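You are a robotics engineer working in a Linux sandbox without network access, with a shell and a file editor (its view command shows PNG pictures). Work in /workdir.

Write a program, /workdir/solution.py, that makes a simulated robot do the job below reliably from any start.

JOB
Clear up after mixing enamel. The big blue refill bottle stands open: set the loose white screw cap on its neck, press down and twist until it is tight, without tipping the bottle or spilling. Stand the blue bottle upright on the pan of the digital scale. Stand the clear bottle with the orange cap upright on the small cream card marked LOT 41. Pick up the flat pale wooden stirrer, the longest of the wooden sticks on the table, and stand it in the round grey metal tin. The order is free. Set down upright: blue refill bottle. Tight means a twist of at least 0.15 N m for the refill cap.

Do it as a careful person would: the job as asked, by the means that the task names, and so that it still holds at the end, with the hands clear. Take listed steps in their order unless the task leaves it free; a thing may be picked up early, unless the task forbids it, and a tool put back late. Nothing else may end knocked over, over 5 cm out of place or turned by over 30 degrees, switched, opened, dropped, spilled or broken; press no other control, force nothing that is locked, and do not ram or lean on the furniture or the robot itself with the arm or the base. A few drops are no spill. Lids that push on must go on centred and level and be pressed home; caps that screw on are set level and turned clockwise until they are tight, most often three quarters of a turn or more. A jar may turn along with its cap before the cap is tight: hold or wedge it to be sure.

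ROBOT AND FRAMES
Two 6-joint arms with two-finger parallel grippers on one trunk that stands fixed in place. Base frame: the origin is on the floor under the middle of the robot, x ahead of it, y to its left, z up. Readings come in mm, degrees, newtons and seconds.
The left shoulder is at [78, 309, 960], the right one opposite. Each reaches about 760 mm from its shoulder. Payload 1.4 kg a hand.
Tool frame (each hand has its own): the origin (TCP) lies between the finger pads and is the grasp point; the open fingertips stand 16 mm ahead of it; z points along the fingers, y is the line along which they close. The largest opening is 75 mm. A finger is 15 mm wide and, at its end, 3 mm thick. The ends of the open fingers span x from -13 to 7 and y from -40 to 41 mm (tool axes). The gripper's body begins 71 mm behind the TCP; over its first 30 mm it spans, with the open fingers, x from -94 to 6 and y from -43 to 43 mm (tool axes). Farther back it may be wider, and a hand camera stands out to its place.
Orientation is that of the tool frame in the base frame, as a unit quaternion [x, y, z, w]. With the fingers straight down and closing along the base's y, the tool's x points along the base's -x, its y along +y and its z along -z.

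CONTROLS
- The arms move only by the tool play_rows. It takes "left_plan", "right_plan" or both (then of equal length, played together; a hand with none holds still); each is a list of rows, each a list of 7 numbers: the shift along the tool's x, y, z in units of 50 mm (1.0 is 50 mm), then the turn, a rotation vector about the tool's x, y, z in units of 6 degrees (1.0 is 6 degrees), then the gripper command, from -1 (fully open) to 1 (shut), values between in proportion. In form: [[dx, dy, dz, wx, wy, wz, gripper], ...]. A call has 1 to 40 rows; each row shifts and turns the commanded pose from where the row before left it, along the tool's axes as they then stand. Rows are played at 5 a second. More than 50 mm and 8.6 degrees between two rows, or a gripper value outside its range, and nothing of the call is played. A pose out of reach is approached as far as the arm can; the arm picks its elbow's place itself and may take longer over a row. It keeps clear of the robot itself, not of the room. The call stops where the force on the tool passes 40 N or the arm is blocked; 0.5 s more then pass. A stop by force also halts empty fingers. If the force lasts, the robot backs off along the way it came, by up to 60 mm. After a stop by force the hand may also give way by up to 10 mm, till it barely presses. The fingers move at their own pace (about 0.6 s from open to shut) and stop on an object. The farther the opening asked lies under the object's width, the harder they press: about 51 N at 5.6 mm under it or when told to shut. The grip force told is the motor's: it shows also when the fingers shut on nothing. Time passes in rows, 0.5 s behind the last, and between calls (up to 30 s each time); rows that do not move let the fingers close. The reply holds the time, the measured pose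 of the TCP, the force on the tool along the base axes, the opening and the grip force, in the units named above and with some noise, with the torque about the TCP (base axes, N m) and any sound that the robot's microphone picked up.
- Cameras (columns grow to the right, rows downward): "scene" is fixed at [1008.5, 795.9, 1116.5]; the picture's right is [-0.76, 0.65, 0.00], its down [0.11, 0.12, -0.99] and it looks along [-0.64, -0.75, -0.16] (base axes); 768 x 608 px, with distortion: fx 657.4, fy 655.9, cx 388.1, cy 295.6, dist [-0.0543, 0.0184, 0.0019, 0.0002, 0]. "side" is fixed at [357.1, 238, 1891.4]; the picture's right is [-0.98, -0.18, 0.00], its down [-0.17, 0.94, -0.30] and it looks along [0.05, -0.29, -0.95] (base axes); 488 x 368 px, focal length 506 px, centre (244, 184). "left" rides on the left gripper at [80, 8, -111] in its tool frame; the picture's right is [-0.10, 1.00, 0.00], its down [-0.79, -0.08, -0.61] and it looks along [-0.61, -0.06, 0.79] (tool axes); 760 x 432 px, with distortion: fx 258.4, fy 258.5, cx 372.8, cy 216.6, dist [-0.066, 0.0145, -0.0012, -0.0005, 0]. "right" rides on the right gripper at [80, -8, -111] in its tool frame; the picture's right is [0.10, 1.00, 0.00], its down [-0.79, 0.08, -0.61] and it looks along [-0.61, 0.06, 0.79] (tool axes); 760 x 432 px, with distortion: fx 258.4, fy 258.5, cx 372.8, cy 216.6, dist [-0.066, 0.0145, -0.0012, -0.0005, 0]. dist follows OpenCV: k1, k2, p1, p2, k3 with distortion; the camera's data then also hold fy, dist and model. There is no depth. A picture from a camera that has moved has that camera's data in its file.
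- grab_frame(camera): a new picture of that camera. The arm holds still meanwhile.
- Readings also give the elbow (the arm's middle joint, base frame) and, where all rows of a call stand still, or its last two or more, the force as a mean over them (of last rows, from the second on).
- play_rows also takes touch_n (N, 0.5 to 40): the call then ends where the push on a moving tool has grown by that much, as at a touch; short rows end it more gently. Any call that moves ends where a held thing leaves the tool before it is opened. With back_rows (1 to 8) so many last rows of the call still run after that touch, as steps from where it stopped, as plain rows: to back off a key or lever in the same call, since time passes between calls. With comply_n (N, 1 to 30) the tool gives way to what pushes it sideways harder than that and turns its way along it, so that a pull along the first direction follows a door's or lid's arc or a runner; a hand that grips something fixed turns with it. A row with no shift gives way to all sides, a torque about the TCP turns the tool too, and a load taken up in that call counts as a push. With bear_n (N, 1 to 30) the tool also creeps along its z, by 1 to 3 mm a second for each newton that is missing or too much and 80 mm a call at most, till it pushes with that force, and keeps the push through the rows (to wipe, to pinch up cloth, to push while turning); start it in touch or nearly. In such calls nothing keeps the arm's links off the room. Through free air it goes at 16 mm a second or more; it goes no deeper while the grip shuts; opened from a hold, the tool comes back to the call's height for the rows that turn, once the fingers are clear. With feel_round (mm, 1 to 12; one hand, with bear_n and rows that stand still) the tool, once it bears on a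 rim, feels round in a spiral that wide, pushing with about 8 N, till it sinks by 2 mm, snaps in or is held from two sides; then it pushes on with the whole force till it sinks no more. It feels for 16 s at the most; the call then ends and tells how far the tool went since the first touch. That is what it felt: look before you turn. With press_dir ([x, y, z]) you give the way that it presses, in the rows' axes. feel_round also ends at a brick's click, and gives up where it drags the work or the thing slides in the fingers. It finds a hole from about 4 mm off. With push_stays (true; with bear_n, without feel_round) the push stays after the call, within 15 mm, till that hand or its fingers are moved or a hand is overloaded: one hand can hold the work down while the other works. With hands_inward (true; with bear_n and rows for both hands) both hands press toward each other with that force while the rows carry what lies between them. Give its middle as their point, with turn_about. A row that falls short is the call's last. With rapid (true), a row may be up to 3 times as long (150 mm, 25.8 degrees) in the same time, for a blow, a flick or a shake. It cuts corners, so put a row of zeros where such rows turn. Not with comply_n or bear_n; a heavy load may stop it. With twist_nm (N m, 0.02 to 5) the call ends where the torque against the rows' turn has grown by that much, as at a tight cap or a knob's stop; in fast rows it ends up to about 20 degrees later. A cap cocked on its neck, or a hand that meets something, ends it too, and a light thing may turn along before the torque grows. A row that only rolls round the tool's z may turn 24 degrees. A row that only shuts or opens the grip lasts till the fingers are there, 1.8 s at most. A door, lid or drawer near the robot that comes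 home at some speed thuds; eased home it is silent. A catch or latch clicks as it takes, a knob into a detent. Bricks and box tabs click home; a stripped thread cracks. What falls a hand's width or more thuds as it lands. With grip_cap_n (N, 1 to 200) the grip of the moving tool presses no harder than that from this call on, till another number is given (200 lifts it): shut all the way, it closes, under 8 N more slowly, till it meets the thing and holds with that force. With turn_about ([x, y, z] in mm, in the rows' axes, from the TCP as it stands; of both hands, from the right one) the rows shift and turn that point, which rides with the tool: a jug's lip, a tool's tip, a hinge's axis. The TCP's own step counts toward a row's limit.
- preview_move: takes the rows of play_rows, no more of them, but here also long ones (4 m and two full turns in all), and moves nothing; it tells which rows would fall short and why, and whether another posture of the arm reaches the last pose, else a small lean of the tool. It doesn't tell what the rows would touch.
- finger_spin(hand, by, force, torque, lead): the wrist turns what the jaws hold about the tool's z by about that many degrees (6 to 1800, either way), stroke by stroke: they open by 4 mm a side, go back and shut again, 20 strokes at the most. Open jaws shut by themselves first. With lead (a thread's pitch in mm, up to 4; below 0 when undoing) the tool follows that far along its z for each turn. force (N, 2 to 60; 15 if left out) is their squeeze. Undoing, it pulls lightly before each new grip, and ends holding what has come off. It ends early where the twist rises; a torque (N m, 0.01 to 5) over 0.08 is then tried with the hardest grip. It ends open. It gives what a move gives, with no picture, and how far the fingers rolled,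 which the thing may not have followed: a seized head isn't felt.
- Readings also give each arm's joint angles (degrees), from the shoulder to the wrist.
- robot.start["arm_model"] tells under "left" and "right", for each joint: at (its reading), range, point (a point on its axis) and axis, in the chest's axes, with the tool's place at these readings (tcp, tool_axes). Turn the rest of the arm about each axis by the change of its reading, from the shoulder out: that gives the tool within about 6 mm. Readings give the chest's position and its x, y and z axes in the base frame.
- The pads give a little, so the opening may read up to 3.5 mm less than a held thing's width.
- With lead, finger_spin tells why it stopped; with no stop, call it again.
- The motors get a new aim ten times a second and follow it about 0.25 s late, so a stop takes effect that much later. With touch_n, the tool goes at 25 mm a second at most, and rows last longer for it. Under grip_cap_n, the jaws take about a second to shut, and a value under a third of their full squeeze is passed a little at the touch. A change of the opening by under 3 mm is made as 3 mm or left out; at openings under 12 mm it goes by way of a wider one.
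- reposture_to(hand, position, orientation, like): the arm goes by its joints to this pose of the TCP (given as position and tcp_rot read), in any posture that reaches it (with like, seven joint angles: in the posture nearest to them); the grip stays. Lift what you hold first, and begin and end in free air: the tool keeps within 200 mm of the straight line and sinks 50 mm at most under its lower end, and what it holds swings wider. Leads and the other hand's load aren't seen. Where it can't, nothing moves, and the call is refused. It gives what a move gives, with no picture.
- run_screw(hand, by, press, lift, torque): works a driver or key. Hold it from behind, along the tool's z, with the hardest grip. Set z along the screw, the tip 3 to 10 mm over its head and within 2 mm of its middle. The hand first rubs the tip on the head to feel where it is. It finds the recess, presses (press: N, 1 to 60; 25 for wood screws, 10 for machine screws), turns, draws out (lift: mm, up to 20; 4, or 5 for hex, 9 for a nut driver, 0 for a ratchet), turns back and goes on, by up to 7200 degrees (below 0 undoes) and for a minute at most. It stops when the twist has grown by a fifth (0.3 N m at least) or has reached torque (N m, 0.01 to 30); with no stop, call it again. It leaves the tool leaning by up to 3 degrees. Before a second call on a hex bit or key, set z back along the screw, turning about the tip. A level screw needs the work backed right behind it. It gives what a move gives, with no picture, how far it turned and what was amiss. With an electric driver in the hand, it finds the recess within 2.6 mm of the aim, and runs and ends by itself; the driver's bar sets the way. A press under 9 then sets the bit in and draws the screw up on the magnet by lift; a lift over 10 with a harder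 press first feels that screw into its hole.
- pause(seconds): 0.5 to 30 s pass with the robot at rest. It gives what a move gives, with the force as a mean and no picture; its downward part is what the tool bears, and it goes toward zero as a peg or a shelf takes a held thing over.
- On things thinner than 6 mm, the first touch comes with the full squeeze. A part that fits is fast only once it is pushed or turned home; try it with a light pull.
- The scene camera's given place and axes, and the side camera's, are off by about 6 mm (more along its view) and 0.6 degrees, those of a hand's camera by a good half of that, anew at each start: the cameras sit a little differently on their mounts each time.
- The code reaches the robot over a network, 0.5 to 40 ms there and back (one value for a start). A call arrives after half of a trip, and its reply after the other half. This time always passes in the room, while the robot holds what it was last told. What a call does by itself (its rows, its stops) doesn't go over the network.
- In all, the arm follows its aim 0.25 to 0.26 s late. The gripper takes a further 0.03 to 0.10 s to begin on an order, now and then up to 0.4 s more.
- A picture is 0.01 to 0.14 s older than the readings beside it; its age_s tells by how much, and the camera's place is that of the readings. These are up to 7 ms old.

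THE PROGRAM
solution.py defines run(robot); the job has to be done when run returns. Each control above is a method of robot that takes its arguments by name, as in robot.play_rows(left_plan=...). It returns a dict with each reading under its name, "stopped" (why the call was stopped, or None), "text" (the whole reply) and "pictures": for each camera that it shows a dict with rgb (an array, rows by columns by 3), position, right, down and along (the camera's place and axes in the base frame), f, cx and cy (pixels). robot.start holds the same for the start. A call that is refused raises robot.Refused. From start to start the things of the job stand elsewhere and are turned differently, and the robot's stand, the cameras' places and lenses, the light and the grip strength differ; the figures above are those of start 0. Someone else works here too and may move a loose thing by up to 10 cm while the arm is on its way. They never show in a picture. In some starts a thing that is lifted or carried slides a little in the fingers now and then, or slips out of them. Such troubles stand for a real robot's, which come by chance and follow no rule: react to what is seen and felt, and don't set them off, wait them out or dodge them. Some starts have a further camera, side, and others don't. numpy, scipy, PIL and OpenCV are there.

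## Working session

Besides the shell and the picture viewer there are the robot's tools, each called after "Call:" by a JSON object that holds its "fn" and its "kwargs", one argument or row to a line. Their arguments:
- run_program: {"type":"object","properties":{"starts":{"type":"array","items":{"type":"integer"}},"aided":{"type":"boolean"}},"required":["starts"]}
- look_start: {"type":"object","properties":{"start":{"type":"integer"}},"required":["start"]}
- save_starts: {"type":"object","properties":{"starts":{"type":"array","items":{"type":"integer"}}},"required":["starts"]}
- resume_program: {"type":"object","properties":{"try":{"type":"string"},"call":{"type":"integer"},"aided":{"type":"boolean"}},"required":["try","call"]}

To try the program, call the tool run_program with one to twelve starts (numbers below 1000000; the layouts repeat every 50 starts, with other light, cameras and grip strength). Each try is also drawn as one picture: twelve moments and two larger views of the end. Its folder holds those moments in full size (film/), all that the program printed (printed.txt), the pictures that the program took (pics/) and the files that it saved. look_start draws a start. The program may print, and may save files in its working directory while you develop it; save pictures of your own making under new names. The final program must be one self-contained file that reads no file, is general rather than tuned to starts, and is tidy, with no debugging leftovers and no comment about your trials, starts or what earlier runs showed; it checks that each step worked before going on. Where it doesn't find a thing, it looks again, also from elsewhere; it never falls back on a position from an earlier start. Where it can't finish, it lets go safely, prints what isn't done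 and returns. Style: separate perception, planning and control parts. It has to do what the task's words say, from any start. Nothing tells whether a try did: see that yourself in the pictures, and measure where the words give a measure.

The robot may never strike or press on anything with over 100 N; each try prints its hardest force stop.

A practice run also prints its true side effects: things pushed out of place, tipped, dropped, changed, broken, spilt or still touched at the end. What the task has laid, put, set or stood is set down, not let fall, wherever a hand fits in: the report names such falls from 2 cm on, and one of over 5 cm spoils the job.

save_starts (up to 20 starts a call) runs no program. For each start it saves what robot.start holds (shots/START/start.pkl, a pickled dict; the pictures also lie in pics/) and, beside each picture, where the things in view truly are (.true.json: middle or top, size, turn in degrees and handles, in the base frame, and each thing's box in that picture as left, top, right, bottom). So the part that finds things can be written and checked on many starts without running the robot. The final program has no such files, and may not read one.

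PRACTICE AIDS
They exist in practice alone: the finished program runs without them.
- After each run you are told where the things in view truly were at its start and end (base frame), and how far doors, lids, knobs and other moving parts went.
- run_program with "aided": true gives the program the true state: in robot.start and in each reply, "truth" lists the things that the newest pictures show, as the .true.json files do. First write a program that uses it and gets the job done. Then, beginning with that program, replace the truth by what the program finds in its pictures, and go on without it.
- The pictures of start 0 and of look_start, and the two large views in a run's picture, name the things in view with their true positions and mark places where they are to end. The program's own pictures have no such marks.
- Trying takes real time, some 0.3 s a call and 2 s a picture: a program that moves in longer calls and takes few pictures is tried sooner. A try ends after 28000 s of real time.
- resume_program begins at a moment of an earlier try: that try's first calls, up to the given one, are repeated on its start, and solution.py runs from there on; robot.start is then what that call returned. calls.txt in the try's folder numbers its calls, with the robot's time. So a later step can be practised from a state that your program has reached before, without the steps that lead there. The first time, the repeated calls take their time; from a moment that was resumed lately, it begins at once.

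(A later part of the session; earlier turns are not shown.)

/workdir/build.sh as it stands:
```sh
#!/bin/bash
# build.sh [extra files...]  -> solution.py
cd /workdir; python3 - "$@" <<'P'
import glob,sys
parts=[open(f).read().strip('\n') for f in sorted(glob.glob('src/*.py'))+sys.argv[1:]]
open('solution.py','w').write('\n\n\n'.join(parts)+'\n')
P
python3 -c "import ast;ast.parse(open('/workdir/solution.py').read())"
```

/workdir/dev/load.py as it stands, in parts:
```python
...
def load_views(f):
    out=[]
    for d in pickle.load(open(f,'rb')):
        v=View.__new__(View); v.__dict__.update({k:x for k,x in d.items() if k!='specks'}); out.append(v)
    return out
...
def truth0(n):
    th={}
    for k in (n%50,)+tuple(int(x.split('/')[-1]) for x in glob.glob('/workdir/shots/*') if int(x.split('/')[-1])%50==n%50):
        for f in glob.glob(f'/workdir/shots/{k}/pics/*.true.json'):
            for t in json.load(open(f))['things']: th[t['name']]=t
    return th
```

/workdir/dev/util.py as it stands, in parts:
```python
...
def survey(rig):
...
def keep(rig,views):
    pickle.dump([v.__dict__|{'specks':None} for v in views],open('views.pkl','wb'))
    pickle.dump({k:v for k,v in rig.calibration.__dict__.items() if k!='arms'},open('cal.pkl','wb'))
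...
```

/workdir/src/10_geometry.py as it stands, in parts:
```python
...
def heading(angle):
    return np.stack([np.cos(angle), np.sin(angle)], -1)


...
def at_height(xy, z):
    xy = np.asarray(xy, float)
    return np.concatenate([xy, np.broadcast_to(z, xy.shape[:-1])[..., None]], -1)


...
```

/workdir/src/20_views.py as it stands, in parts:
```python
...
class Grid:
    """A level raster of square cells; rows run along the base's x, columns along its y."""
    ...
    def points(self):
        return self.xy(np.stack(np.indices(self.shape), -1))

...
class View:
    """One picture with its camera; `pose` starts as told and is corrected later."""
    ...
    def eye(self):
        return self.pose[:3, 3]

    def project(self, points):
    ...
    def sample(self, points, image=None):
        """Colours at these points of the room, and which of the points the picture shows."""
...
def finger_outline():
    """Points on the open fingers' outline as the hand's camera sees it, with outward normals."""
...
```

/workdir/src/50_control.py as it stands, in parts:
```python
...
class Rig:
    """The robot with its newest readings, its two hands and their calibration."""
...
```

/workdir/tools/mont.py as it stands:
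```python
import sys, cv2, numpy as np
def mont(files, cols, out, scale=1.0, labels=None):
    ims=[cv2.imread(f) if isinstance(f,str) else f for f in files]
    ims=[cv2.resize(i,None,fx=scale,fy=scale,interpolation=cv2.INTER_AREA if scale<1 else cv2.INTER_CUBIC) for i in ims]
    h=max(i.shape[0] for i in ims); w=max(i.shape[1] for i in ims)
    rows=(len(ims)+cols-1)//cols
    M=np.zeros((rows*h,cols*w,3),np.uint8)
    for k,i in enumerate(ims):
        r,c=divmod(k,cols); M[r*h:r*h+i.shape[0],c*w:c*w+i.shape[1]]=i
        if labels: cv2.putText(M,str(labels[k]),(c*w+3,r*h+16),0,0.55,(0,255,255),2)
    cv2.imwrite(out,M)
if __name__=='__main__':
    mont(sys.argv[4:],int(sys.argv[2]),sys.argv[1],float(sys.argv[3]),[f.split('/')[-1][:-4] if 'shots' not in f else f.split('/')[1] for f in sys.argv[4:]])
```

View /workdir/view/a.png

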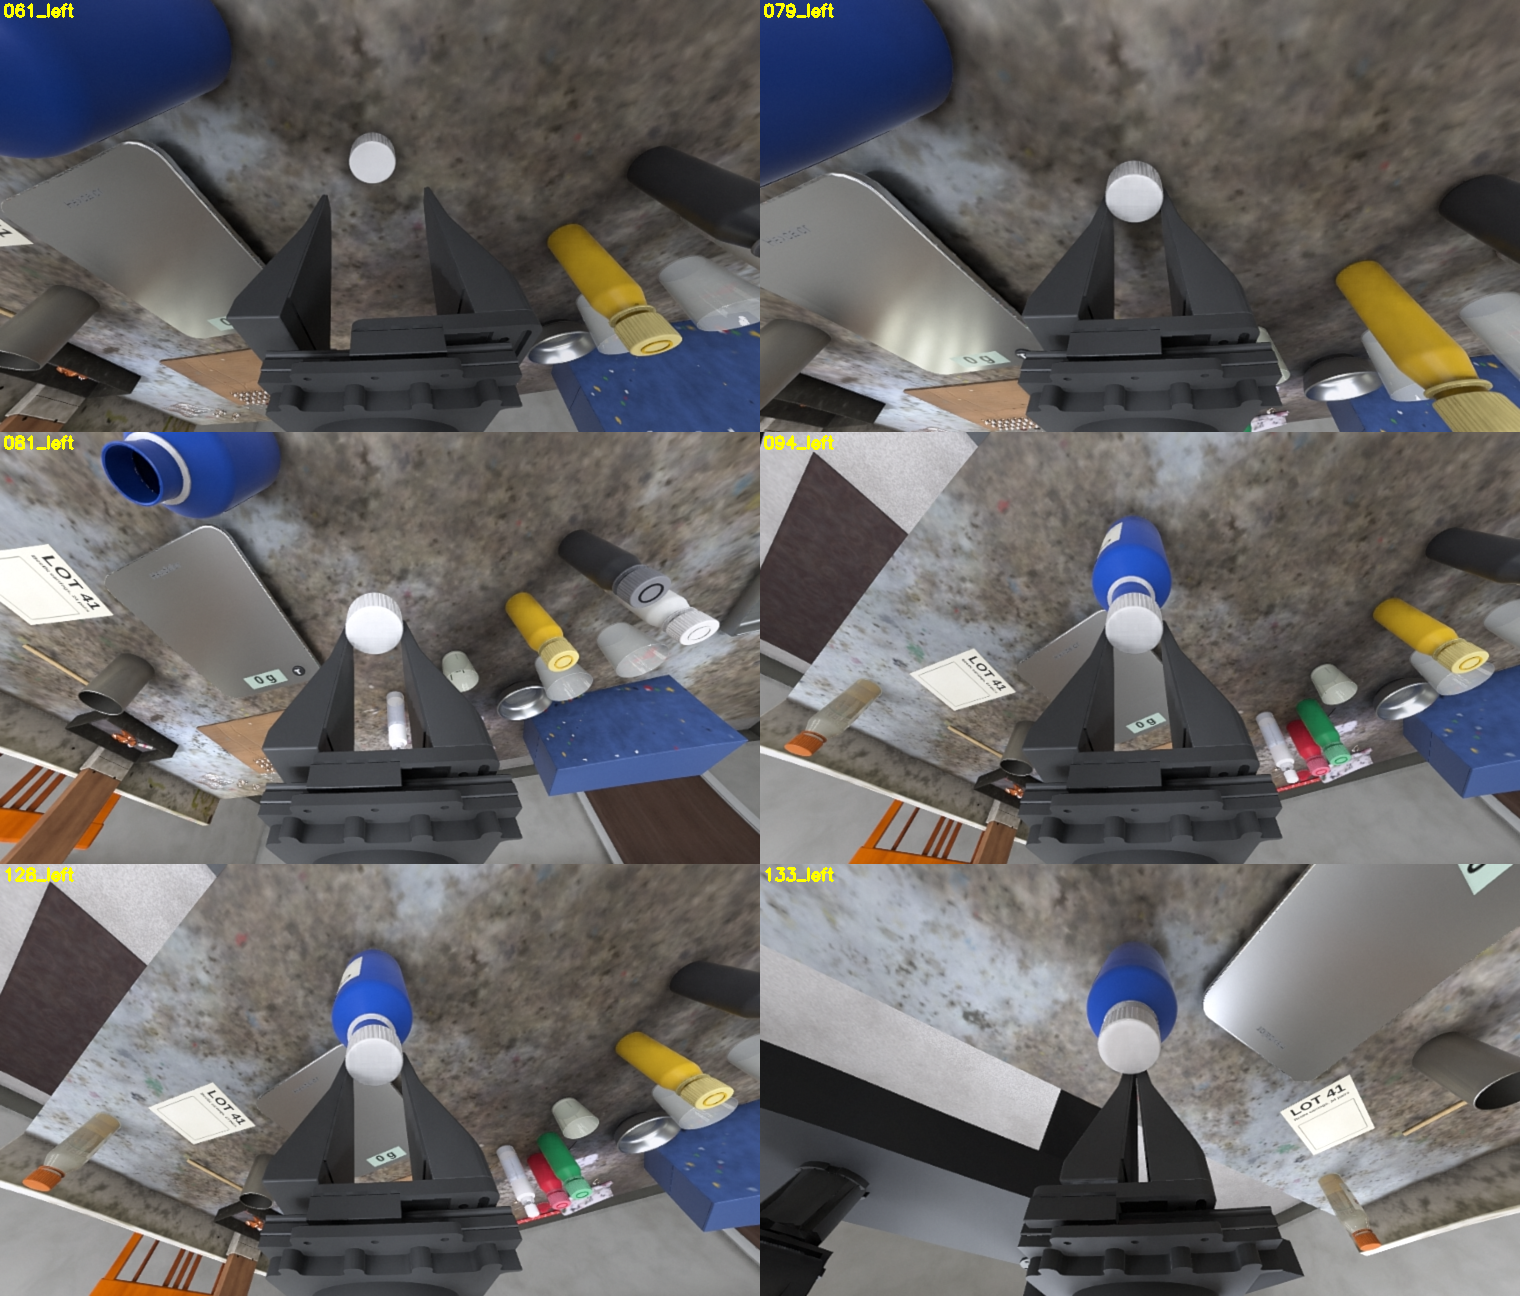

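```bash
cd /workdir; cat > /tmp/a.py <<'E'
exec(open('/workdir/dev/load.py').read())
cal=pickle.load(open('runs/008_start5/cal.pkl','rb'))
print(cal['mounts']['left'],cal['told_mounts']['left'])
ims=[]
for n,w,capz in (('061',55,42),('079',28.2,2),('081',28.2,2),('094',28.2,2)):
    j=json.load(open(f'runs/009_start5/pics/{n}_left.json')); 
    if n=='061': print(j)
    j['rgb']=cv2.imread(f'runs/009_start5/pics/{n}_left.png')
    v=View(j); v.pose=cal['mounts']['left']
    K=4; im=cv2.resize(v.rgb,None,fx=K,fy=K,interpolation=cv2.INTER_CUBIC)
    def dots(P,c):
        for p in v.project(P): cv2.circle(im,tuple(int(x) for x in (p+.5)*K),1,c,-1)
    P,_=finger_outline(); P=P.copy(); P[:,1]-=np.sign(P[:,1])*(75-w)/2; dots(P,(0,0,255))
    for z in (capz,capz+16): dots(at_height(15*heading(np.linspace(0,6.28,60)),z),(0,255,0))
    dots(np.zeros((1,3)),(255,0,0))
    ims.append(im[110*K:280*K,280*K:470*K])
cv2.imwrite('view/a.png',np.vstack([np.hstack(ims[:2]),np.hstack(ims[2:])]))
E
python3 /tmp/a.py
```

```text
[[  -0.1   -0.8   -0.6   83.3]
 [   1.    -0.1   -0.1    8.2]
 [   0.    -0.6    0.8 -109.5]
 [   0.     0.     0.     1. ]] [[  -0.1   -0.8   -0.6   80.8]
 [   1.    -0.1   -0.1    6.8]
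 [  -0.    -0.6    0.8 -111.1]
 [   0.     0.     0.     1. ]]
{'position': [417.3, 210.4, 925.3], 'right': [0.2894, 0.9572, -0.0074], 'down': [0.7297, -0.2155, 0.649], 'along': [0.6196, -0.1932, -0.7607], 'f': 258.4, 'cx': 372.8, 'cy': 216.6, 'fy': 258.5, 'dist': [-0.066, 0.0145, -0.0012, -0.0005, 0], 'model': 'radial', 'age_s': 0.041}
```

View /workdir/view/a.png

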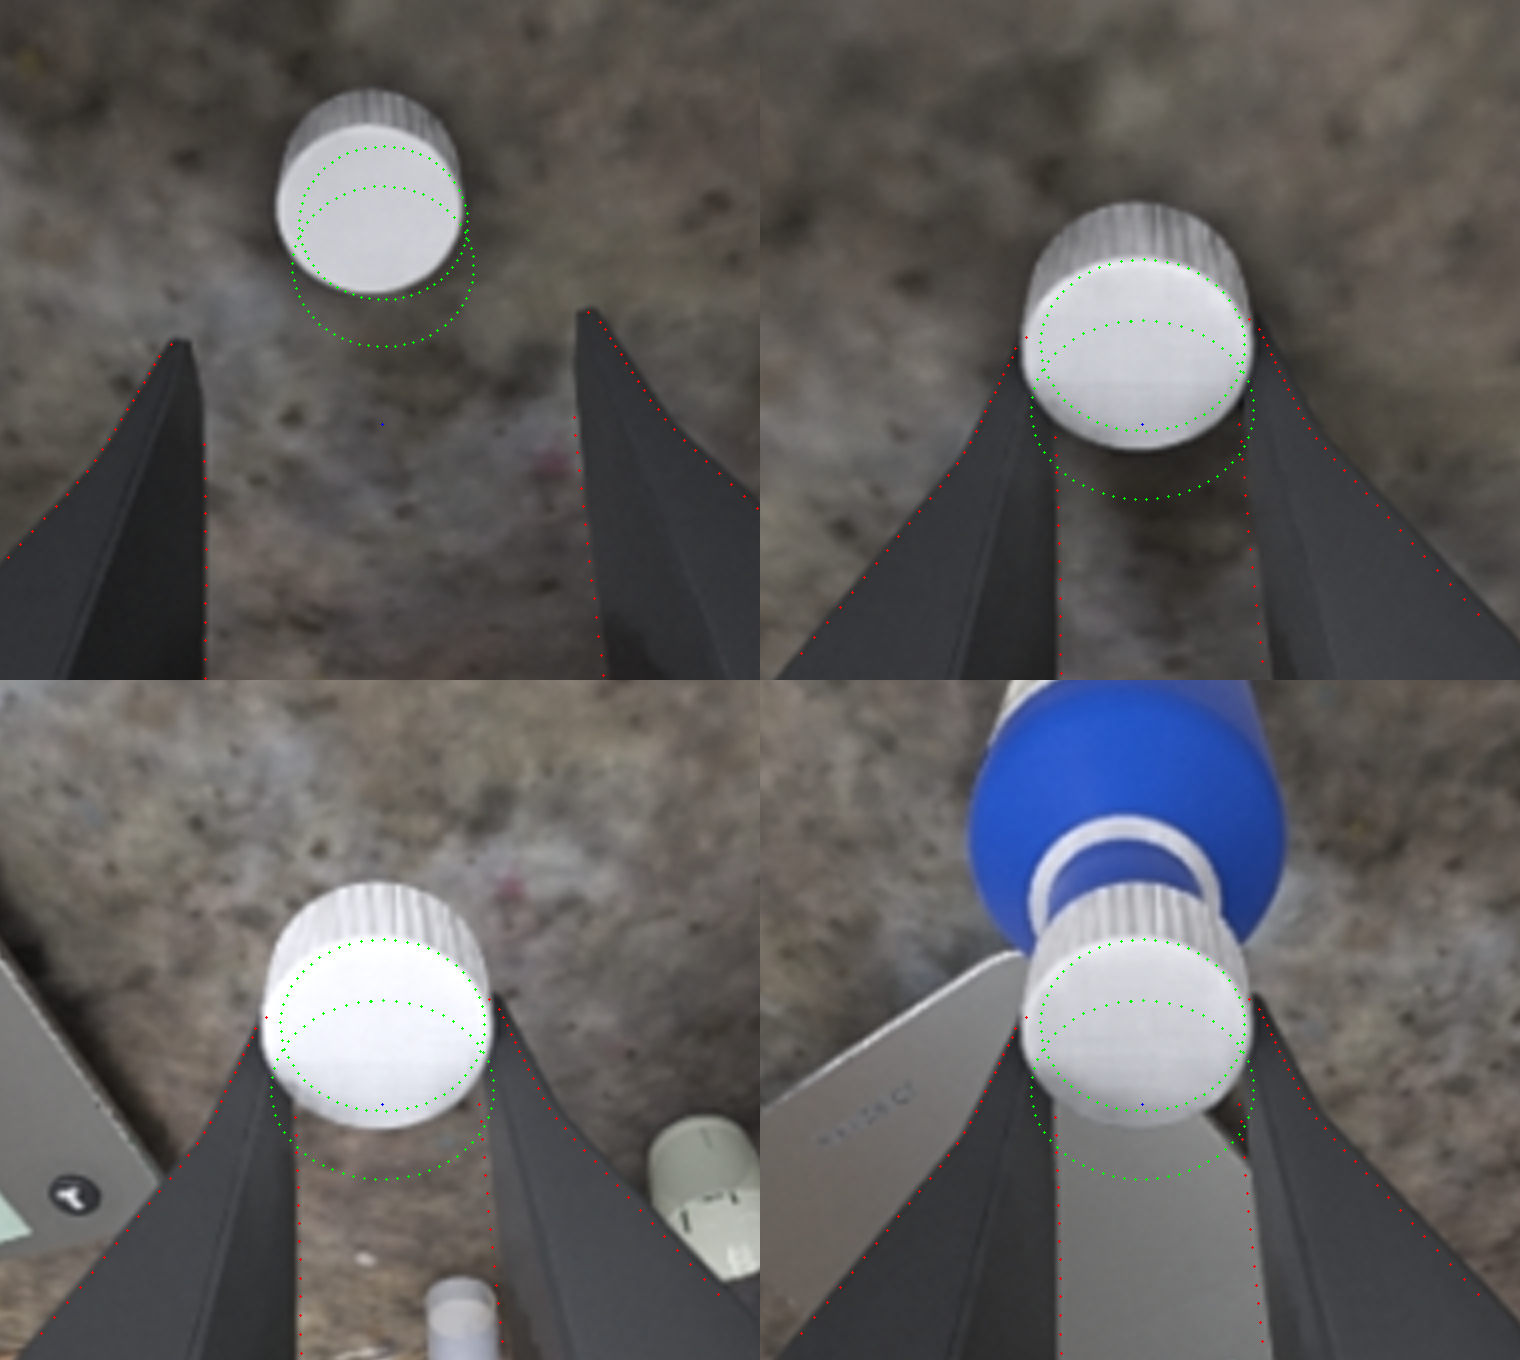

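```bash
cd /workdir; cat > dev/e2.py <<'E'
def run(robot):
    rig=Rig(robot); views=survey(rig)
    keep(rig,views)
E
./build.sh dev/util.py dev/e2.py
```

```text
(no output)
```

Call:
{"fn": "run_program", "kwargs": {
  "starts": [0,1,3,6,8,13,14,20,26,29,30,47]
}}

```text
start 0: the program ran to its end; ended at 59 s after 46 calls; force stops 0; side effects: none; picture: runs/010_start0/film.png
truly, at the start (base frame, mm): blue refill bottle middle [446.0, 132.0, 826.0], turned -4.0 degrees; digital scale pan top [612.0, -20.0, 778.0], turned 90.0 degrees; hardener bottle middle [378.0, -255.0, 814.0], turned -133.0 degrees; lot card middle [416.0, -76.0, 760.0], turned 148.0 degrees; wooden stirrer middle [620.0, -330.0, 762.0], turned 90.0 degrees; stick tin middle [659.0, -176.0, 795.0], turned -31.0 degrees; bottle cap middle [378.0, -255.0, 864.0], turned -133.0 degrees; bottle cap middle [665.0, 380.0, 852.0], turned 90.0 degrees
truly, at the end (base frame, mm): blue refill bottle middle [446.0, 132.0, 826.0], turned -4.0 degrees; digital scale pan top [612.0, -20.0, 778.0], turned 90.0 degrees; hardener bottle middle [378.0, -255.0, 814.0], turned -133.0 degrees; lot card middle [416.0, -76.0, 760.0], turned 148.0 degrees; wooden stirrer middle [620.0, -330.0, 762.0], turned 90.0 degrees; stick tin middle [659.0, -176.0, 795.0], turned -31.0 degrees; bottle cap middle [378.0, -255.0, 864.0], turned -133.0 degrees
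truly, parts that move: digital scale tare button slides from 0 (shut) to 2 (open) mm: -0 at the start, -0 to -0 on the way, -0 at the end; spray button slides from 0 (shut) to 5 (open) mm: -0 at the start, -0 to -0 on the way, -0 at the end

start 1: the program ran to its end; ended at 58 s after 46 calls; force stops 0; side effects: none; picture: runs/010_start1/film.png
truly, at the start (base frame, mm): blue refill bottle middle [397.0, -97.0, 826.0], turned -171.0 degrees; digital scale pan top [383.0, -412.0, 778.0], turned 45.0 degrees; hardener bottle middle [166.0, -466.0, 814.0], turned -17.0 degrees; lot card middle [269.0, -255.0, 760.0], turned -150.0 degrees; wooden stirrer middle [170.0, -636.0, 762.0], turned 45.0 degrees; stick tin middle [334.0, -594.0, 795.0], turned -68.0 degrees; bottle cap middle [166.0, -466.0, 864.0], turned -17.0 degrees; digital scale middle [396.0, -424.0, 769.0], turned 45.0 degrees; refill cap middle [516.0, -247.0, 768.0], turned 45.0 degrees; digital scale tare button middle [496.0, -446.0, 779.0], slid to -0.0 (shut 0.0, open 2.0); spray button middle [651.0, -458.0, 861.0], slid to -0.0 (shut 0.0, open 5.0)
truly, at the end (base frame, mm): blue refill bottle middle [397.0, -97.0, 826.0], turned -171.0 degrees; digital scale pan top [383.0, -412.0, 778.0], turned 45.0 degrees; hardener bottle middle [166.0, -466.0, 814.0], turned -17.0 degrees; lot card middle [269.0, -255.0, 760.0], turned -150.0 degrees; wooden stirrer middle [170.0, -636.0, 762.0], turned 45.0 degrees; stick tin middle [334.0, -594.0, 795.0], turned -68.0 degrees; bottle cap middle [166.0, -466.0, 864.0], turned -17.0 degrees; digital scale middle [396.0, -424.0, 769.0], turned 45.0 degrees; digital scale tare button middle [496.0, -446.0, 779.0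], slid to -0.0 (shut 0.0, open 2.0); cigarette butt middle [201.0, -753.0, 767.0], turned -65.0 degrees; lump of char middle [217.0, -775.0, 767.0], turned 45.0 degrees; black ashtray middle [225.0, -795.0, 774.0], turned 44.0 degrees; lump of char middle [230.0, -794.0, 766.0], turned 85.0 degrees; twisted foil scrap middle [220.0, -804.0, 768.0], turned 45.0 degrees; twisted foil scrap middle [207.0, -819.0, 769.0], turned 45.0 degrees; refill cap middle [516.0, -247.0, 768.0], turned 45.0 degrees
truly, parts that move: digital scale tare button slides from 0 (shut) to 2 (open) mm: -0 at the start, -0 to -0 on the way, -0 at the end; spray button slides from 0 (shut) to 5 (open) mm: -0 at the start, -0 to -0 on the way, -0 at the end

start 3: the program ran to its end; ended at 59 s after 46 calls; force stops 0; side effects: none; picture: runs/010_start3/film.png
truly, at the start (base frame, mm): blue refill bottle middle [429.0, 273.0, 826.0], turned -178.0 degrees; digital scale pan top [512.0, 80.0, 778.0], turned 90.0 degrees; hardener bottle middle [419.0, -174.0, 814.0], turned -86.0 degrees; lot card middle [306.0, 54.0, 760.0], turned 48.0 degrees; wooden stirrer middle [520.0, -230.0, 762.0], turned 90.0 degrees; stick tin middle [520.0, -92.0, 795.0], turned 112.0 degrees; bottle cap middle [419.0, -174.0, 864.0], turned -86.0 degrees; bottle cap middle [565.0, 480.0, 852.0], turned 90.0 degrees; black enamel bottle middle [565.0, 480.0, 808.0], turned 90.0 degrees; digital scale middle [530.0, 80.0, 769.0], turned 90.0 degrees; refill cap middle [490.0, 290.0, 768.0], turned 90.0 degrees; bottle cap middle [620.0, 425.0, 852.0], turned 90.0 degrees; bottle cap middle [625.0, 535.0, 852.0], turned 90.0 degrees; yellow enamel bottle middle [620.0, 425.0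, 808.0], turned 90.0 degrees; white enamel bottle middle [625.0, 535.0, 808.0], turned 90.0 degrees
truly, at the end (base frame, mm): blue refill bottle middle [429.0, 273.0, 826.0], turned -178.0 degrees; digital scale pan top [512.0, 80.0, 778.0], turned 90.0 degrees; hardener bottle middle [419.0, -174.0, 814.0], turned -86.0 degrees; lot card middle [306.0, 54.0, 760.0], turned 48.0 degrees; wooden stirrer middle [520.0, -230.0, 762.0], turned 90.0 degrees; stick tin middle [520.0, -92.0, 795.0], turned 112.0 degrees; bottle cap middle [419.0, -174.0, 864.0], turned -86.0 degrees; bottle cap middle [565.0, 480.0, 852.0], turned 90.0 degrees; refill cap middle [490.0, 290.0, 768.0], turned 90.0 degrees; black enamel bottle middle [565.0, 480.0, 808.0], turned 90.0 degrees; bottle cap middle [620.0, 425.0, 852.0], turned 90.0 degrees; bottle cap middle [625.0, 535.0, 852.0], turned 90.0 degrees
truly, parts that move: digital scale tare button slides from 0 (shut) to 2 (open) mm: -0 at the start, -0 to -0 on the way, -0 at the end; spray button slides from 0 (shut) to 5 (open) mm: -0 at the start, -0 to -0 on the way, -0 at the end

start 6: the program ran to its end; ended at 60 s after 46 calls; force stops 0; side effects: none; picture: runs/010_start6/film.png
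truly, at the start (base frame, mm): blue refill bottle middle [478.0, 317.0, 826.0], turned 16.0 degrees; digital scale pan top [612.0, 80.0, 778.0], turned 90.0 degrees; hardener bottle middle [608.0, -99.0, 814.0], turned -122.0 degrees; lot card middle [413.0, -58.0, 760.0], turned 146.0 degrees; wooden stirrer middle [620.0, -230.0, 762.0], turned 90.0 degrees; stick tin middle [720.0, -123.0, 795.0], turned 29.0 degrees; bottle cap middle [608.0, -99.0, 864.0], turned -122.0 degrees
truly, at the end (base frame, mm): blue refill bottle middle [478.0, 317.0, 826.0], turned 16.0 degrees; digital scale pan top [612.0, 80.0, 778.0], turned 90.0 degrees; hardener bottle middle [608.0, -99.0, 814.0], turned -122.0 degrees; lot card middle [413.0, -58.0, 760.0], turned 146.0 degrees; wooden stirrer middle [620.0, -230.0, 762.0], turned 90.0 degrees; stick tin middle [720.0, -123.0, 795.0], turned 29.0 degrees
truly, parts that move: digital scale tare button slides from 0 (shut) to 2 (open) mm: -0 at the start, -0 to -0 on the way, -0 at the end; spray button slides from 0 (shut) to 5 (open) mm: -0 at the start, -0 to -0 on the way, -0 at the end

start 8: the program ran to its end; ended at 60 s after 46 calls; force stops 0; side effects: none; picture: runs/010_start8/film.png
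truly, at the start (base frame, mm): blue refill bottle middle [601.0, 202.0, 826.0], turned 14.0 degrees; digital scale pan top [562.0, 30.0, 778.0], turned 90.0 degrees; hardener bottle middle [353.0, -152.0, 814.0], turned -58.0 degrees; lot card middle [390.0, -20.0, 760.0], turned 158.0 degrees; wooden stirrer middle [570.0, -280.0, 762.0], turned 90.0 degrees; stick tin middle [705.0, -135.0, 795.0], turned -72.0 degrees; bottle cap middle [353.0, -152.0, 864.0], turned -58.0 degrees; refill cap middle [540.0, 240.0, 768.0], turned 90.0 degrees; digital scale middle [580.0, 30.0, 769.0], turned 90.0 degrees
truly, at the end (base frame, mm): blue refill bottle middle [601.0, 202.0, 826.0], turned 14.0 degrees; digital scale pan top [562.0, 30.0, 778.0], turned 90.0 degrees; hardener bottle middle [353.0, -152.0, 814.0], turned -58.0 degrees; lot card middle [390.0, -20.0, 760.0], turned 158.0 degrees; wooden stirrer middle [570.0, -280.0, 762.0], turned 90.0 degrees; stick tin middle [705.0, -135.0, 795.0], turned -72.0 degrees; bottle cap middle [353.0, -152.0, 864.0], turned -58.0 degrees; bottle cap middle [615.0, 430.0, 852.0], turned 90.0 degrees
truly, parts that move: digital scale tare button slides from 0 (shut) to 2 (open) mm: -0 at the start, -0 to -0 on the way, -0 at the end; spray button slides from 0 (shut) to 5 (open) mm: -0 at the start, -0 to -0 on the way, -0 at the end

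start 13: the program ran to its end; ended at 59 s after 46 calls; force stops 0; side effects: none; picture: runs/010_start13/film.png
truly, at the start (base frame, mm): blue refill bottle middle [390.0, 81.0, 826.0], turned -18.0 degrees; digital scale pan top [562.0, -20.0, 778.0], turned 90.0 degrees; hardener bottle middle [527.0, -261.0, 814.0], turned 90.0 degrees; lot card middle [410.0, -244.0, 760.0], turned 13.0 degrees; wooden stirrer middle [570.0, -330.0, 762.0], turned 90.0 degrees; stick tin middle [679.0, -242.0, 795.0], turned 135.0 degrees; bottle cap middle [527.0, -261.0, 864.0], turned 90.0 degrees; bottle cap middle [615.0, 380.0, 852.0], turned 90.0 degrees; black enamel bottle middle [615.0, 380.0, 808.0], turned 90.0 degrees; digital scale middle [580.0, -20.0, 769.0], turned 90.0 degrees; bottle cap middle [675.0, 435.0, 852.0], turned 90.0 degrees; refill cap middle [540.0, 190.0, 768.0], turned 90.0 degrees; bottle cap middle [670.0, 325.0, 852.0], turned 90.0 degrees; white enamel bottle middle [675.0, 435.0, 808.0], turned 90.0 degrees
truly, at the end (base frame, mm): blue refill bottle middle [390.0, 81.0, 826.0], turned -18.0 degrees; digital scale pan top [562.0, -20.0, 778.0], turned 90.0 degrees; hardener bottle middle [527.0, -261.0, 814.0], turned 90.0 degrees; lot card middle [410.0, -244.0, 760.0], turned 13.0 degrees; wooden stirrer middle [570.0, -330.0, 762.0], turned 90.0 degrees; stick tin middle [679.0, -242.0, 795.0], turned 135.0 degrees; bottle cap middle [527.0, -261.0, 864.0], turned 90.0 degrees; bottle cap middle [615.0, 380.0, 852.0], turned 90.0 degrees
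truly, parts that move: digital scale tare button slides from 0 (shut) to 2 (open) mm: -0 at the start, -0 to -0 on the way, -0 at the end; spray button slides from 0 (shut) to 5 (open) mm: -0 at the start, -0 to -0 on the way, -0 at the end

start 14: the program ran to its end; ended at 57 s after 46 calls; force stops 0; side effects: none; picture: runs/010_start14/film.png
truly, at the start (base frame, mm): blue refill bottle middle [324.0, 180.0, 826.0], turned 68.0 degrees; digital scale pan top [512.0, 30.0, 778.0], turned 90.0 degrees; hardener bottle middle [265.0, -258.0, 814.0], turned 157.0 degrees; lot card middle [314.0, -42.0, 760.0], turned 123.0 degrees; wooden stirrer middle [520.0, -280.0, 762.0], turned 90.0 degrees; stick tin middle [543.0, -241.0, 795.0], turned 96.0 degrees; bottle cap middle [265.0, -258.0, 864.0], turned 157.0 degrees; digital scale middle [530.0, 30.0, 769.0], turned 90.0 degrees; refill cap middle [490.0, 240.0, 768.0], turned 90.0 degrees; digital scale tare button middle [616.0, 85.0, 779.0], slid to -0.0 (shut 0.0, open 2.0)
truly, at the end (base frame, mm): blue refill bottle middle [324.0, 180.0, 826.0], turned 68.0 degrees; digital scale pan top [512.0, 30.0, 778.0], turned 90.0 degrees; hardener bottle middle [265.0, -258.0, 814.0], turned 157.0 degrees; lot card middle [314.0, -42.0, 760.0], turned 123.0 degrees; wooden stirrer middle [520.0, -280.0, 762.0], turned 90.0 degrees; stick tin middle [543.0, -241.0, 795.0], turned 96.0 degrees; bottle cap middle [265.0, -258.0, 864.0], turned 157.0 degrees; bottle cap middle [565.0, 430.0, 852.0], turned 90.0 degrees; black enamel bottle middle [565.0, 430.0, 808.0], turned 90.0 degrees; refill cap middle [490.0, 240.0, 768.0], turned 90.0 degrees; bottle cap middle [625.0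, 485.0, 852.0], turned 90.0 degrees; bottle cap middle [620.0, 375.0, 852.0], turned 90.0 degrees
truly, parts that move: digital scale tare button slides from 0 (shut) to 2 (open) mm: -0 at the start, -0 to -0 on the way, -0 at the end; spray button slides from 0 (shut) to 5 (open) mm: -0 at the start, -0 to -0 on the way, -0 at the end

start 20: the program ran to its end; ended at 58 s after 46 calls; force stops 0; side effects: none; picture: runs/010_start20/film.png
truly, at the start (base frame, mm): blue refill bottle middle [388.0, -81.0, 826.0], turned -45.0 degrees; digital scale pan top [454.0, -341.0, 778.0], turned 45.0 degrees; hardener bottle middle [228.0, -468.0, 814.0], turned -52.0 degrees; lot card middle [231.0, -243.0, 760.0], turned -54.0 degrees; wooden stirrer middle [240.0, -566.0, 762.0], turned 45.0 degrees; stick tin middle [394.0, -574.0, 795.0], turned -111.0 degrees; bottle cap middle [228.0, -468.0, 864.0], turned -52.0 degrees; digital scale middle [467.0, -354.0, 769.0], turned 45.0 degrees; digital scale tare button middle [566.0, -376.0, 779.0], slid to -0.0 (shut 0.0, open 2.0); cigarette butt middle [271.0, -683.0, 767.0], turned -65.0 degrees; refill cap middle [587.0, -177.0, 768.0], turned 45.0 degrees; lump of char middle [287.0, -705.0, 767.0], turned 45.0 degrees; black ashtray middle [295.0, -724.0, 774.0], turned 44.0 degrees; lump of char middle [301.0, -724.0, 766.0], turned 85.0 degrees
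truly, at the end (base frame, mm): blue refill bottle middle [388.0, -81.0, 826.0], turned -45.0 degrees; digital scale pan top [454.0, -341.0, 778.0], turned 45.0 degrees; hardener bottle middle [228.0, -468.0, 814.0], turned -52.0 degrees; lot card middle [231.0, -243.0, 760.0], turned -54.0 degrees; wooden stirrer middle [240.0, -566.0, 762.0], turned 45.0 degrees; stick tin middle [394.0, -574.0, 795.0], turned -111.0 degrees; bottle cap middle [228.0, -468.0, 864.0], turned -52.0 degrees; cigarette butt middle [271.0, -683.0, 767.0], turned -65.0 degrees; digital scale middle [467.0, -354.0, 769.0], turned 45.0 degrees; lump of char middle [287.0, -705.0, 767.0], turned 45.0 degrees; black ashtray middle [295.0, -724.0, 774.0], turned 44.0 degrees; lump of char middle [301.0, -724.0, 766.0], turned 85.0 degrees; twisted foil scrap middle [290.0, -733.0, 768.0], turned 45.0 degrees; twisted foil scrap middle [278.0, -749.0, 769.0], turned 45.0 degrees; twisted foil scrap middle [296.0, -769.0, 768.0], turned 45.0 degrees; cigarette butt middle [320.0, -765.0, 767.0], turned -9.0 degrees
truly, parts that move: digital scale tare button slides from 0 (shut) to 2 (open) mm: -0 at the start, -0 to -0 on the way, -0 at the end; spray button slides from 0 (shut) to 5 (open) mm: -0 at the start, -0 to -0 on the way, -0 at the end

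start 26: the program ran to its end; ended at 59 s after 46 calls; force stops 0; side effects: none; picture: runs/010_start26/film.png
truly, at the start (base frame, mm): blue refill bottle middle [293.0, 70.0, 826.0], turned 124.0 degrees; digital scale pan top [512.0, -20.0, 778.0], turned 90.0 degrees; hardener bottle middle [360.0, -289.0, 814.0], turned 171.0 degrees; lot card middle [332.0, -102.0, 760.0], turned -158.0 degrees; wooden stirrer middle [520.0, -330.0, 762.0], turned 90.0 degrees; stick tin middle [594.0, -211.0, 795.0], turned 145.0 degrees; bottle cap middle [360.0, -289.0, 864.0], turned 171.0 degrees; refill cap middle [490.0, 190.0, 768.0], turned 90.0 degrees; digital scale middle [530.0, -20.0, 769.0], turned 90.0 degrees; digital scale tare button middle [616.0, 35.0, 779.0], slid to -0.0 (shut 0.0, open 2.0)
truly, at the end (base frame, mm): blue refill bottle middle [293.0, 70.0, 826.0], turned 124.0 degrees; digital scale pan top [512.0, -20.0, 778.0], turned 90.0 degrees; hardener bottle middle [360.0, -289.0, 814.0], turned 171.0 degrees; lot card middle [332.0, -102.0, 760.0], turned -158.0 degrees; wooden stirrer middle [520.0, -330.0, 762.0], turned 90.0 degrees; stick tin middle [594.0, -211.0, 795.0], turned 145.0 degrees; bottle cap middle [360.0, -289.0, 864.0], turned 171.0 degrees; bottle cap middle [565.0, 380.0, 852.0], turned 90.0 degrees; black enamel bottle middle [565.0, 380.0, 808.0], turned 90.0 degrees; bottle cap middle [625.0, 435.0, 852.0], turned 90.0 degrees
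truly, parts that move: digital scale tare button slides from 0 (shut) to 2 (open) mm: -0 at the start, -0 to -0 on the way, -0 at the end; spray button slides from 0 (shut) to 5 (open) mm: -0 at the start, -0 to -0 on the way, -0 at the end

start 29: the program ran to its end; ended at 58 s after 46 calls; force stops 0; side effects: none; picture: runs/010_start29/film.png
truly, at the start (base frame, mm): blue refill bottle middle [395.0, -119.0, 826.0], turned 167.0 degrees; digital scale pan top [419.0, -376.0, 778.0], turned 45.0 degrees; hardener bottle middle [202.0, -419.0, 814.0], turned -84.0 degrees; lot card middle [229.0, -290.0, 760.0], turned 134.0 degrees; wooden stirrer middle [205.0, -601.0, 762.0], turned 45.0 degrees; stick tin middle [335.0, -594.0, 795.0], turned -88.0 degrees; bottle cap middle [202.0, -419.0, 864.0], turned -84.0 degrees; digital scale middle [431.0, -389.0, 769.0], turned 45.0 degrees; digital scale tare button middle [531.0, -411.0, 779.0], slid to -0.0 (shut 0.0, open 2.0); refill cap middle [552.0, -212.0, 768.0], turned 45.0 degrees
truly, at the end (base frame, mm): blue refill bottle middle [395.0, -119.0, 826.0], turned 167.0 degrees; digital scale pan top [419.0, -376.0, 778.0], turned 45.0 degrees; hardener bottle middle [202.0, -419.0, 814.0], turned -84.0 degrees; lot card middle [229.0, -290.0, 760.0], turned 134.0 degrees; wooden stirrer middle [205.0, -601.0, 762.0], turned 45.0 degrees; stick tin middle [335.0, -594.0, 795.0], turned -88.0 degrees; bottle cap middle [202.0, -419.0, 864.0], turned -84.0 degrees; digital scale middle [431.0, -389.0, 769.0], turned 45.0 degrees; cigarette butt middle [236.0, -718.0, 767.0], turned -65.0 degrees; lump of char middle [252.0, -740.0, 767.0], turned 45.0 degrees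; black ashtray middle [260.0, -760.0, 774.0], turned 44.0 degrees; digital scale tare button middle [531.0, -411.0, 779.0], slid to -0.0 (shut 0.0, open 2.0); twisted foil scrap middle [255.0, -768.0, 768.0], turned 45.0 degrees; twisted foil scrap middle [243.0, -784.0, 769.0], turned 45.0 degrees; twisted foil scrap middle [261.0, -804.0, 768.0], turned 45.0 degrees; cigarette butt middle [285.0, -801.0, 767.0], turned -9.0 degrees
truly, parts that move: digital scale tare button slides from 0 (shut) to 2 (open) mm: -0 at the start, -0 to -0 on the way, -0 at the end; spray button slides from 0 (shut) to 5 (open) mm: -0 at the start, -0 to -0 on the way, -0 at the end

start 30: the program ran to its end; ended at 61 s after 46 calls; force stops 0; side effects: none; picture: runs/010_start30/film.png
truly, at the start (base frame, mm): blue refill bottle middle [454.0, 353.0, 826.0], turned 65.0 degrees; digital scale pan top [562.0, 80.0, 778.0], turned 90.0 degrees; hardener bottle middle [318.0, -204.0, 814.0], turned 74.0 degrees; lot card middle [378.0, 2.0, 760.0], turned 9.0 degrees; wooden stirrer middle [570.0, -230.0, 762.0], turned 90.0 degrees; stick tin middle [622.0, -97.0, 795.0], turned -107.0 degrees; bottle cap middle [318.0, -204.0, 864.0], turned 74.0 degrees; bottle cap middle [615.0, 480.0, 852.0], turned 90.0 degrees; digital scale middle [580.0, 80.0, 769.0], turned 90.0 degrees; black enamel bottle middle [615.0, 480.0, 808.0], turned 90.0 degrees; refill cap middle [540.0, 290.0, 768.0], turned 90.0 degrees
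truly, at the end (base frame, mm): blue refill bottle middle [454.0, 353.0, 826.0], turned 65.0 degrees; digital scale pan top [562.0, 80.0, 778.0], turned 90.0 degrees; hardener bottle middle [318.0, -204.0, 814.0], turned 74.0 degrees; lot card middle [378.0, 2.0, 760.0], turned 9.0 degrees; wooden stirrer middle [570.0, -230.0, 762.0], turned 90.0 degrees; stick tin middle [622.0, -97.0, 795.0], turned -107.0 degrees; bottle cap middle [318.0, -204.0, 864.0], turned 74.0 degrees; bottle cap middle [615.0, 480.0, 852.0], turned 90.0 degrees; refill cap middle [540.0, 290.0, 768.0], turned 90.0 degrees
truly, parts that move: digital scale tare button slides from 0 (shut) to 2 (open) mm: -0 at the start, -0 to -0 on the way, -0 at the end; spray button slides from 0 (shut) to 5 (open) mm: -0 at the start, -0 to -0 on the way, -0 at the end

start 47: the program ran to its end; ended at 60 s after 46 calls; force stops 0; side effects: none; picture: runs/010_start47/film.png
truly, at the start (base frame, mm): blue refill bottle middle [438.0, 244.0, 826.0], turned 140.0 degrees; digital scale pan top [662.0, 30.0, 778.0], turned 90.0 degrees; hardener bottle middle [415.0, -102.0, 814.0], turned -114.0 degrees; lot card middle [510.0, -60.0, 760.0], turned -180.0 degrees; wooden stirrer middle [670.0, -280.0, 762.0], turned 90.0 degrees; stick tin middle [741.0, -229.0, 795.0], turned -113.0 degrees; bottle cap middle [415.0, -102.0, 864.0], turned -114.0 degrees
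truly, at the end (base frame, mm): blue refill bottle middle [438.0, 244.0, 826.0], turned 140.0 degrees; digital scale pan top [662.0, 30.0, 778.0], turned 90.0 degrees; hardener bottle middle [415.0, -102.0, 814.0], turned -114.0 degrees; lot card middle [510.0, -60.0, 760.0], turned -180.0 degrees; wooden stirrer middle [670.0, -280.0, 762.0], turned 90.0 degrees; stick tin middle [741.0, -229.0, 795.0], turned -113.0 degrees; bottle cap middle [415.0, -102.0, 864.0], turned -114.0 degrees
truly, parts that move: digital scale tare button slides from 0 (shut) to 2 (open) mm: -0 at the start, -0 to -0 on the way, -0 at the end
```

```bash
cd /workdir; head -3 runs/010_*/log.txt | grep -v '^$' | cut -c1-110 | paste - - - - | sed 's/==> runs\/010_//; s/\/log.txt <==//' | cut -c1-200; cat >> dev/load.py <<'E'
import os
def survey_of(n):
    f=sorted(glob.glob(f'/workdir/runs/*_start{n}/cal.pkl'))[-1]
    return load_views(f.replace('cal','views')), pickle.load(open(f,'rb'))
SURVEYED=[0,1,3,5,6,8,13,14,20,26,29,30,47]
def save(name,rgb): cv2.imwrite(f'/workdir/view/{name}.png',np.ascontiguousarray(np.clip(rgb,0,255).astype(np.uint8)[...,::-1]))
E
cat > /tmp/a.py <<'E'
exec(open('/workdir/dev/load.py').read())
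import warnings; warnings.simplefilter('ignore')
V,cal=survey_of(int(sys.argv[1]))
g=Grid([50,-800],[950,650],2.0); out=[]
for z in (0,18,70,111):
    P=at_height(g.points(),cal['table']+z); st=[]
    for v in V:
        if not v.side: continue
        c,s=v.sample(P); s&=norm(P[...,:2]-v.eye[:2],axis=-1)<2.2*(v.eye[2]-P[0,0,2]); c=c.astype(np.float32); c[~s]=np.nan; st.append(c)
    out.append(np.nan_to_num(np.nanmedian(st,0))[::-1,::-1])
save('a',np.vstack([np.hstack(out[:2]),np.hstack(out[2:])]))
E
python3 /tmp/a.py 13
```

```text
start0	fit 11.5 753.7 11991	left [-0.1  1.2 -1.1 -0.2 -3.3  3. ] [ 3.6 -0.9  6.6  0.2 -0.3 -0.3]	right [ 0.8  0.9 -1.  -2.4  0.  -3.5] [ 3.5  1.9 -4.7  0.   0.3  0.1]
start1	fit 11.6 760.8 12475	left [2.  0.4 0.4 3.3 0.7 3.3] [-1.1  1.4  0.8 -0.5 -0.2  0. ]	right [ 1.3 -0.3  0.3 -1.  -0.8  3.7] [5.7 0.3 0.3 0.  0.3 0.2]
start13	fit 11.7 760.2 13039	left [-1.6 -0.   0.2  1.2 -1.  -0.9] [ 1.3  0.8 -1.9 -0.1  0.3  0.1]	right [-1.6  0.1  0.8  3.8 -0.6 -3. ] [-0.9  0.4 -4.  -0.1  0.  -0.1]
start14	fit 11.8 760.2 12249	left [ 0.3  0.2 -0.4 -1.   2.2 -0.3] [-2.2 -8.9  3.1 -0.   0.2  0.1]	right [-0.4 -0.2  0.4 -1.   0.5  1.2] [ 3.  -2.3  1.3  0.   0.1 -0.1]
start20	fit 11.9 760.5 12681	left [-0.7 -0.6  1.   0.3 -0.   0.3] [ 1.1  0.4  2.3 -0.  -0.4 -0.4]	right [-0.1 -0.1  0.4  2.6  1.7  3.2] [ 3.3  2.  -6.1  0.2  0.1 -0.1]
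start26	fit 11.0 761.4 10955	left [ 0.1 -0.  -0.   0.4  0.2 -0.2] [ 4.   1.2  2.1 -0.4  0.4  0.2]	right [-1.1 -0.2  0.3  0.1 -2.6  1.5] [-0.8 -4.2 -2.5  0.1 -0.1 -0.1]
start29	fit 11.9 759.1 13016	left [ 0.2  0.4 -0.4 -1.2  0.2  1.1] [ 3.2 -0.4  2.1 -0.1  0.1  0.1]	right [ 0.2  0.  -0.4 -1.6  0.8  0.7] [-0.9  0.5 -7.7 -0.2 -0.1 -0.1]
start3	fit 11.6 759.7 12689	left [ 0.3  0.2  0.   2.2 -0.4  1.1] [-1.2  1.1 -2.9 -0.1  0.   0.1]	right [ 0.1  0.2 -0.1  1.4 -0.4 -0.5] [ 1.8  1.9 -7.3 -0.2 -0.2 -0.2]
start30	fit 11.8 758.9 12485	left [-1.3  0.3 -0.7 -2.9 -0.2 -2.5] [-3.9 -1.2  0.3 -0.  -0.3 -0.1]	right [-2.2  0.7 -0.7  1.2 -1.1 -2.1] [-2.9 -1.1 -2.5 -0.3  0.4  0.2]
start47	fit 11.2 757.9 11809	left [ 1.3  0.9 -1.2  3.1 -0.3  4.1] [-2.  -2.3 -0.8 -0.4 -0.1  0.1]	right [ 1.5  0.  -0.1 -1.1  1.3  1.1] [ 2.8 -4.8 -2.5  0.1  0.4  0.2]
start6	fit 11.4 759.3 11838	left [-0.6  0.4 -1.  -2.7  0.5  2.7] [-1.5 -0.5  2.6 -0.2 -0.   0.1]	right [-1.2  0.1 -0.2 -1.6 -0.7 -1.3] [ 0.2  4.   9.7 -0.1  0.2 -0. ]
start8	fit 12.0 756.4 13045	left [-1.2  0.2  0.1 -1.1 -0.4 -0.7] [-0.4  0.   4.7 -0.2 -0.2 -0.2]	right [-0.6  0.5 -0.1  1.7  2.3 -2.5] [-4.4  3.5 -7.   0.4 -0.1 -0.1]
```

View /workdir/view/a.png

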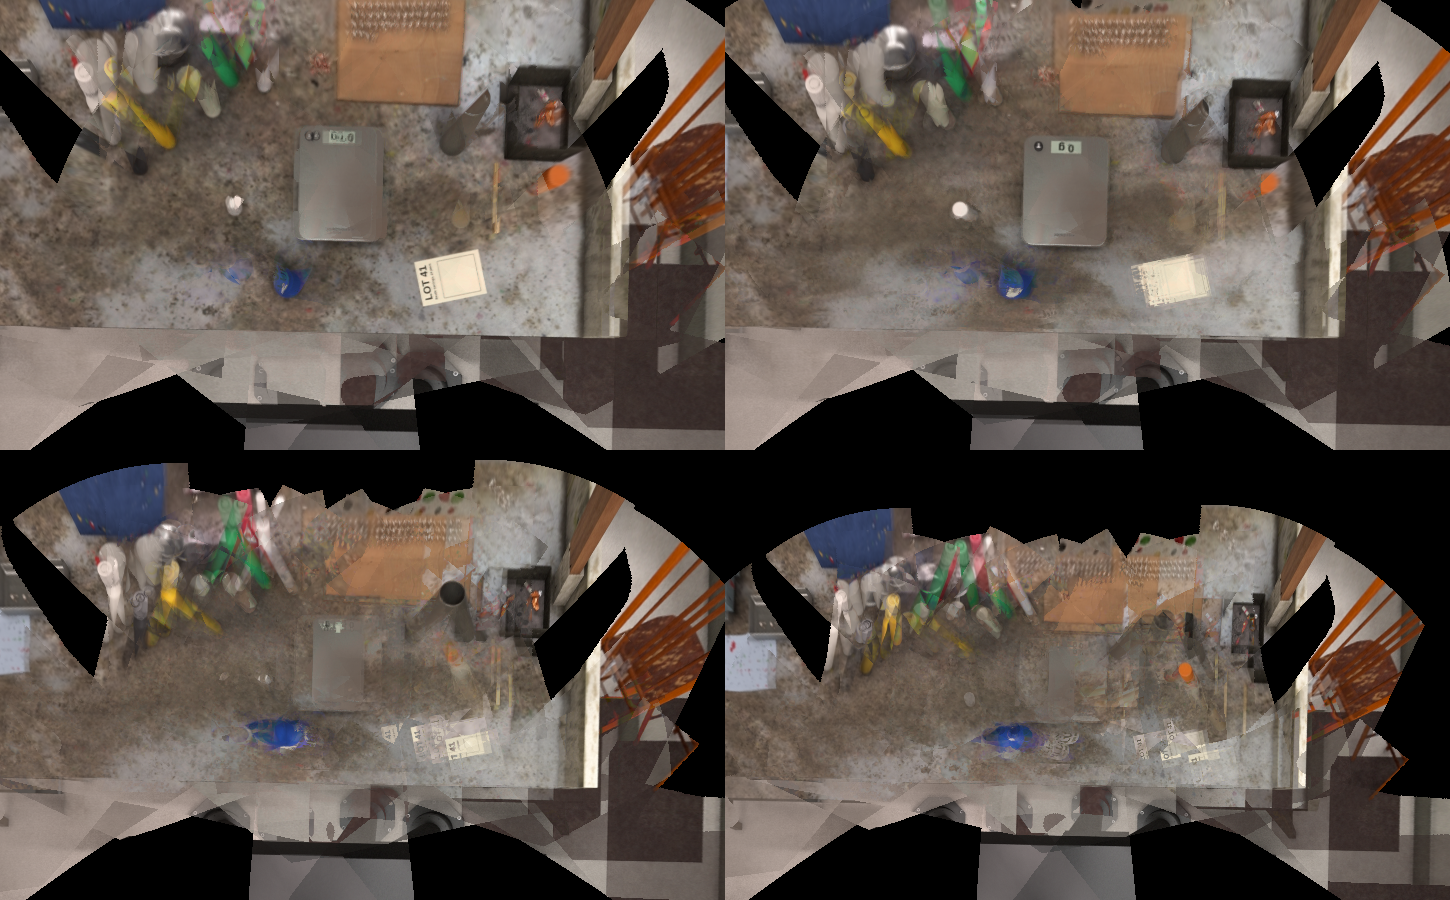

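```bash
cd /workdir; cat > /tmp/a.py <<'E'
exec(open('/workdir/dev/load.py').read())
rows=[]
for name,R in (('blue refill bottle',85),('refill cap',35),('hardener bottle',75),('stick tin',60),('wooden stirrer',85),('digital scale',150),('lot card',90)):
    row=[]
    for n in (0,1,3,6,8,13,14,20,26,47):
        V,cal=survey_of(n); T=truth0(n)
        if name in T: c=np.array(T[name]['centre'])
        else: c=np.array(T['digital scale pan']['top'])+([-22,210,-10] if name=='refill cap' else [18,0,-9])
        best=None
        for v in V:
            if not v.side: continue
            P=c+np.array([[0,0,0],[R,0,0],[-R,0,0],[0,R,0],[0,-R,0],[0,0,R*.7]])*.8
            s=v.sample(P)[1].mean(); d=norm(v.eye-c)
            if best is None or (s,-d)>best[0]: best=((s,-d),v)
        v=best[1]; p=v.project(c); r=R*258/norm(v.eye-c)*1.2; k=75/r
        row.append(cv2.warpAffine(v.rgb,np.array([[k,0,75-k*p[0]],[0,k,75-k*p[1]]]),(150,150),flags=cv2.INTER_CUBIC))
    rows.append(np.hstack(row))
save('a',np.vstack(rows))
E
python3 /tmp/a.py
```

```text
(no output)
```

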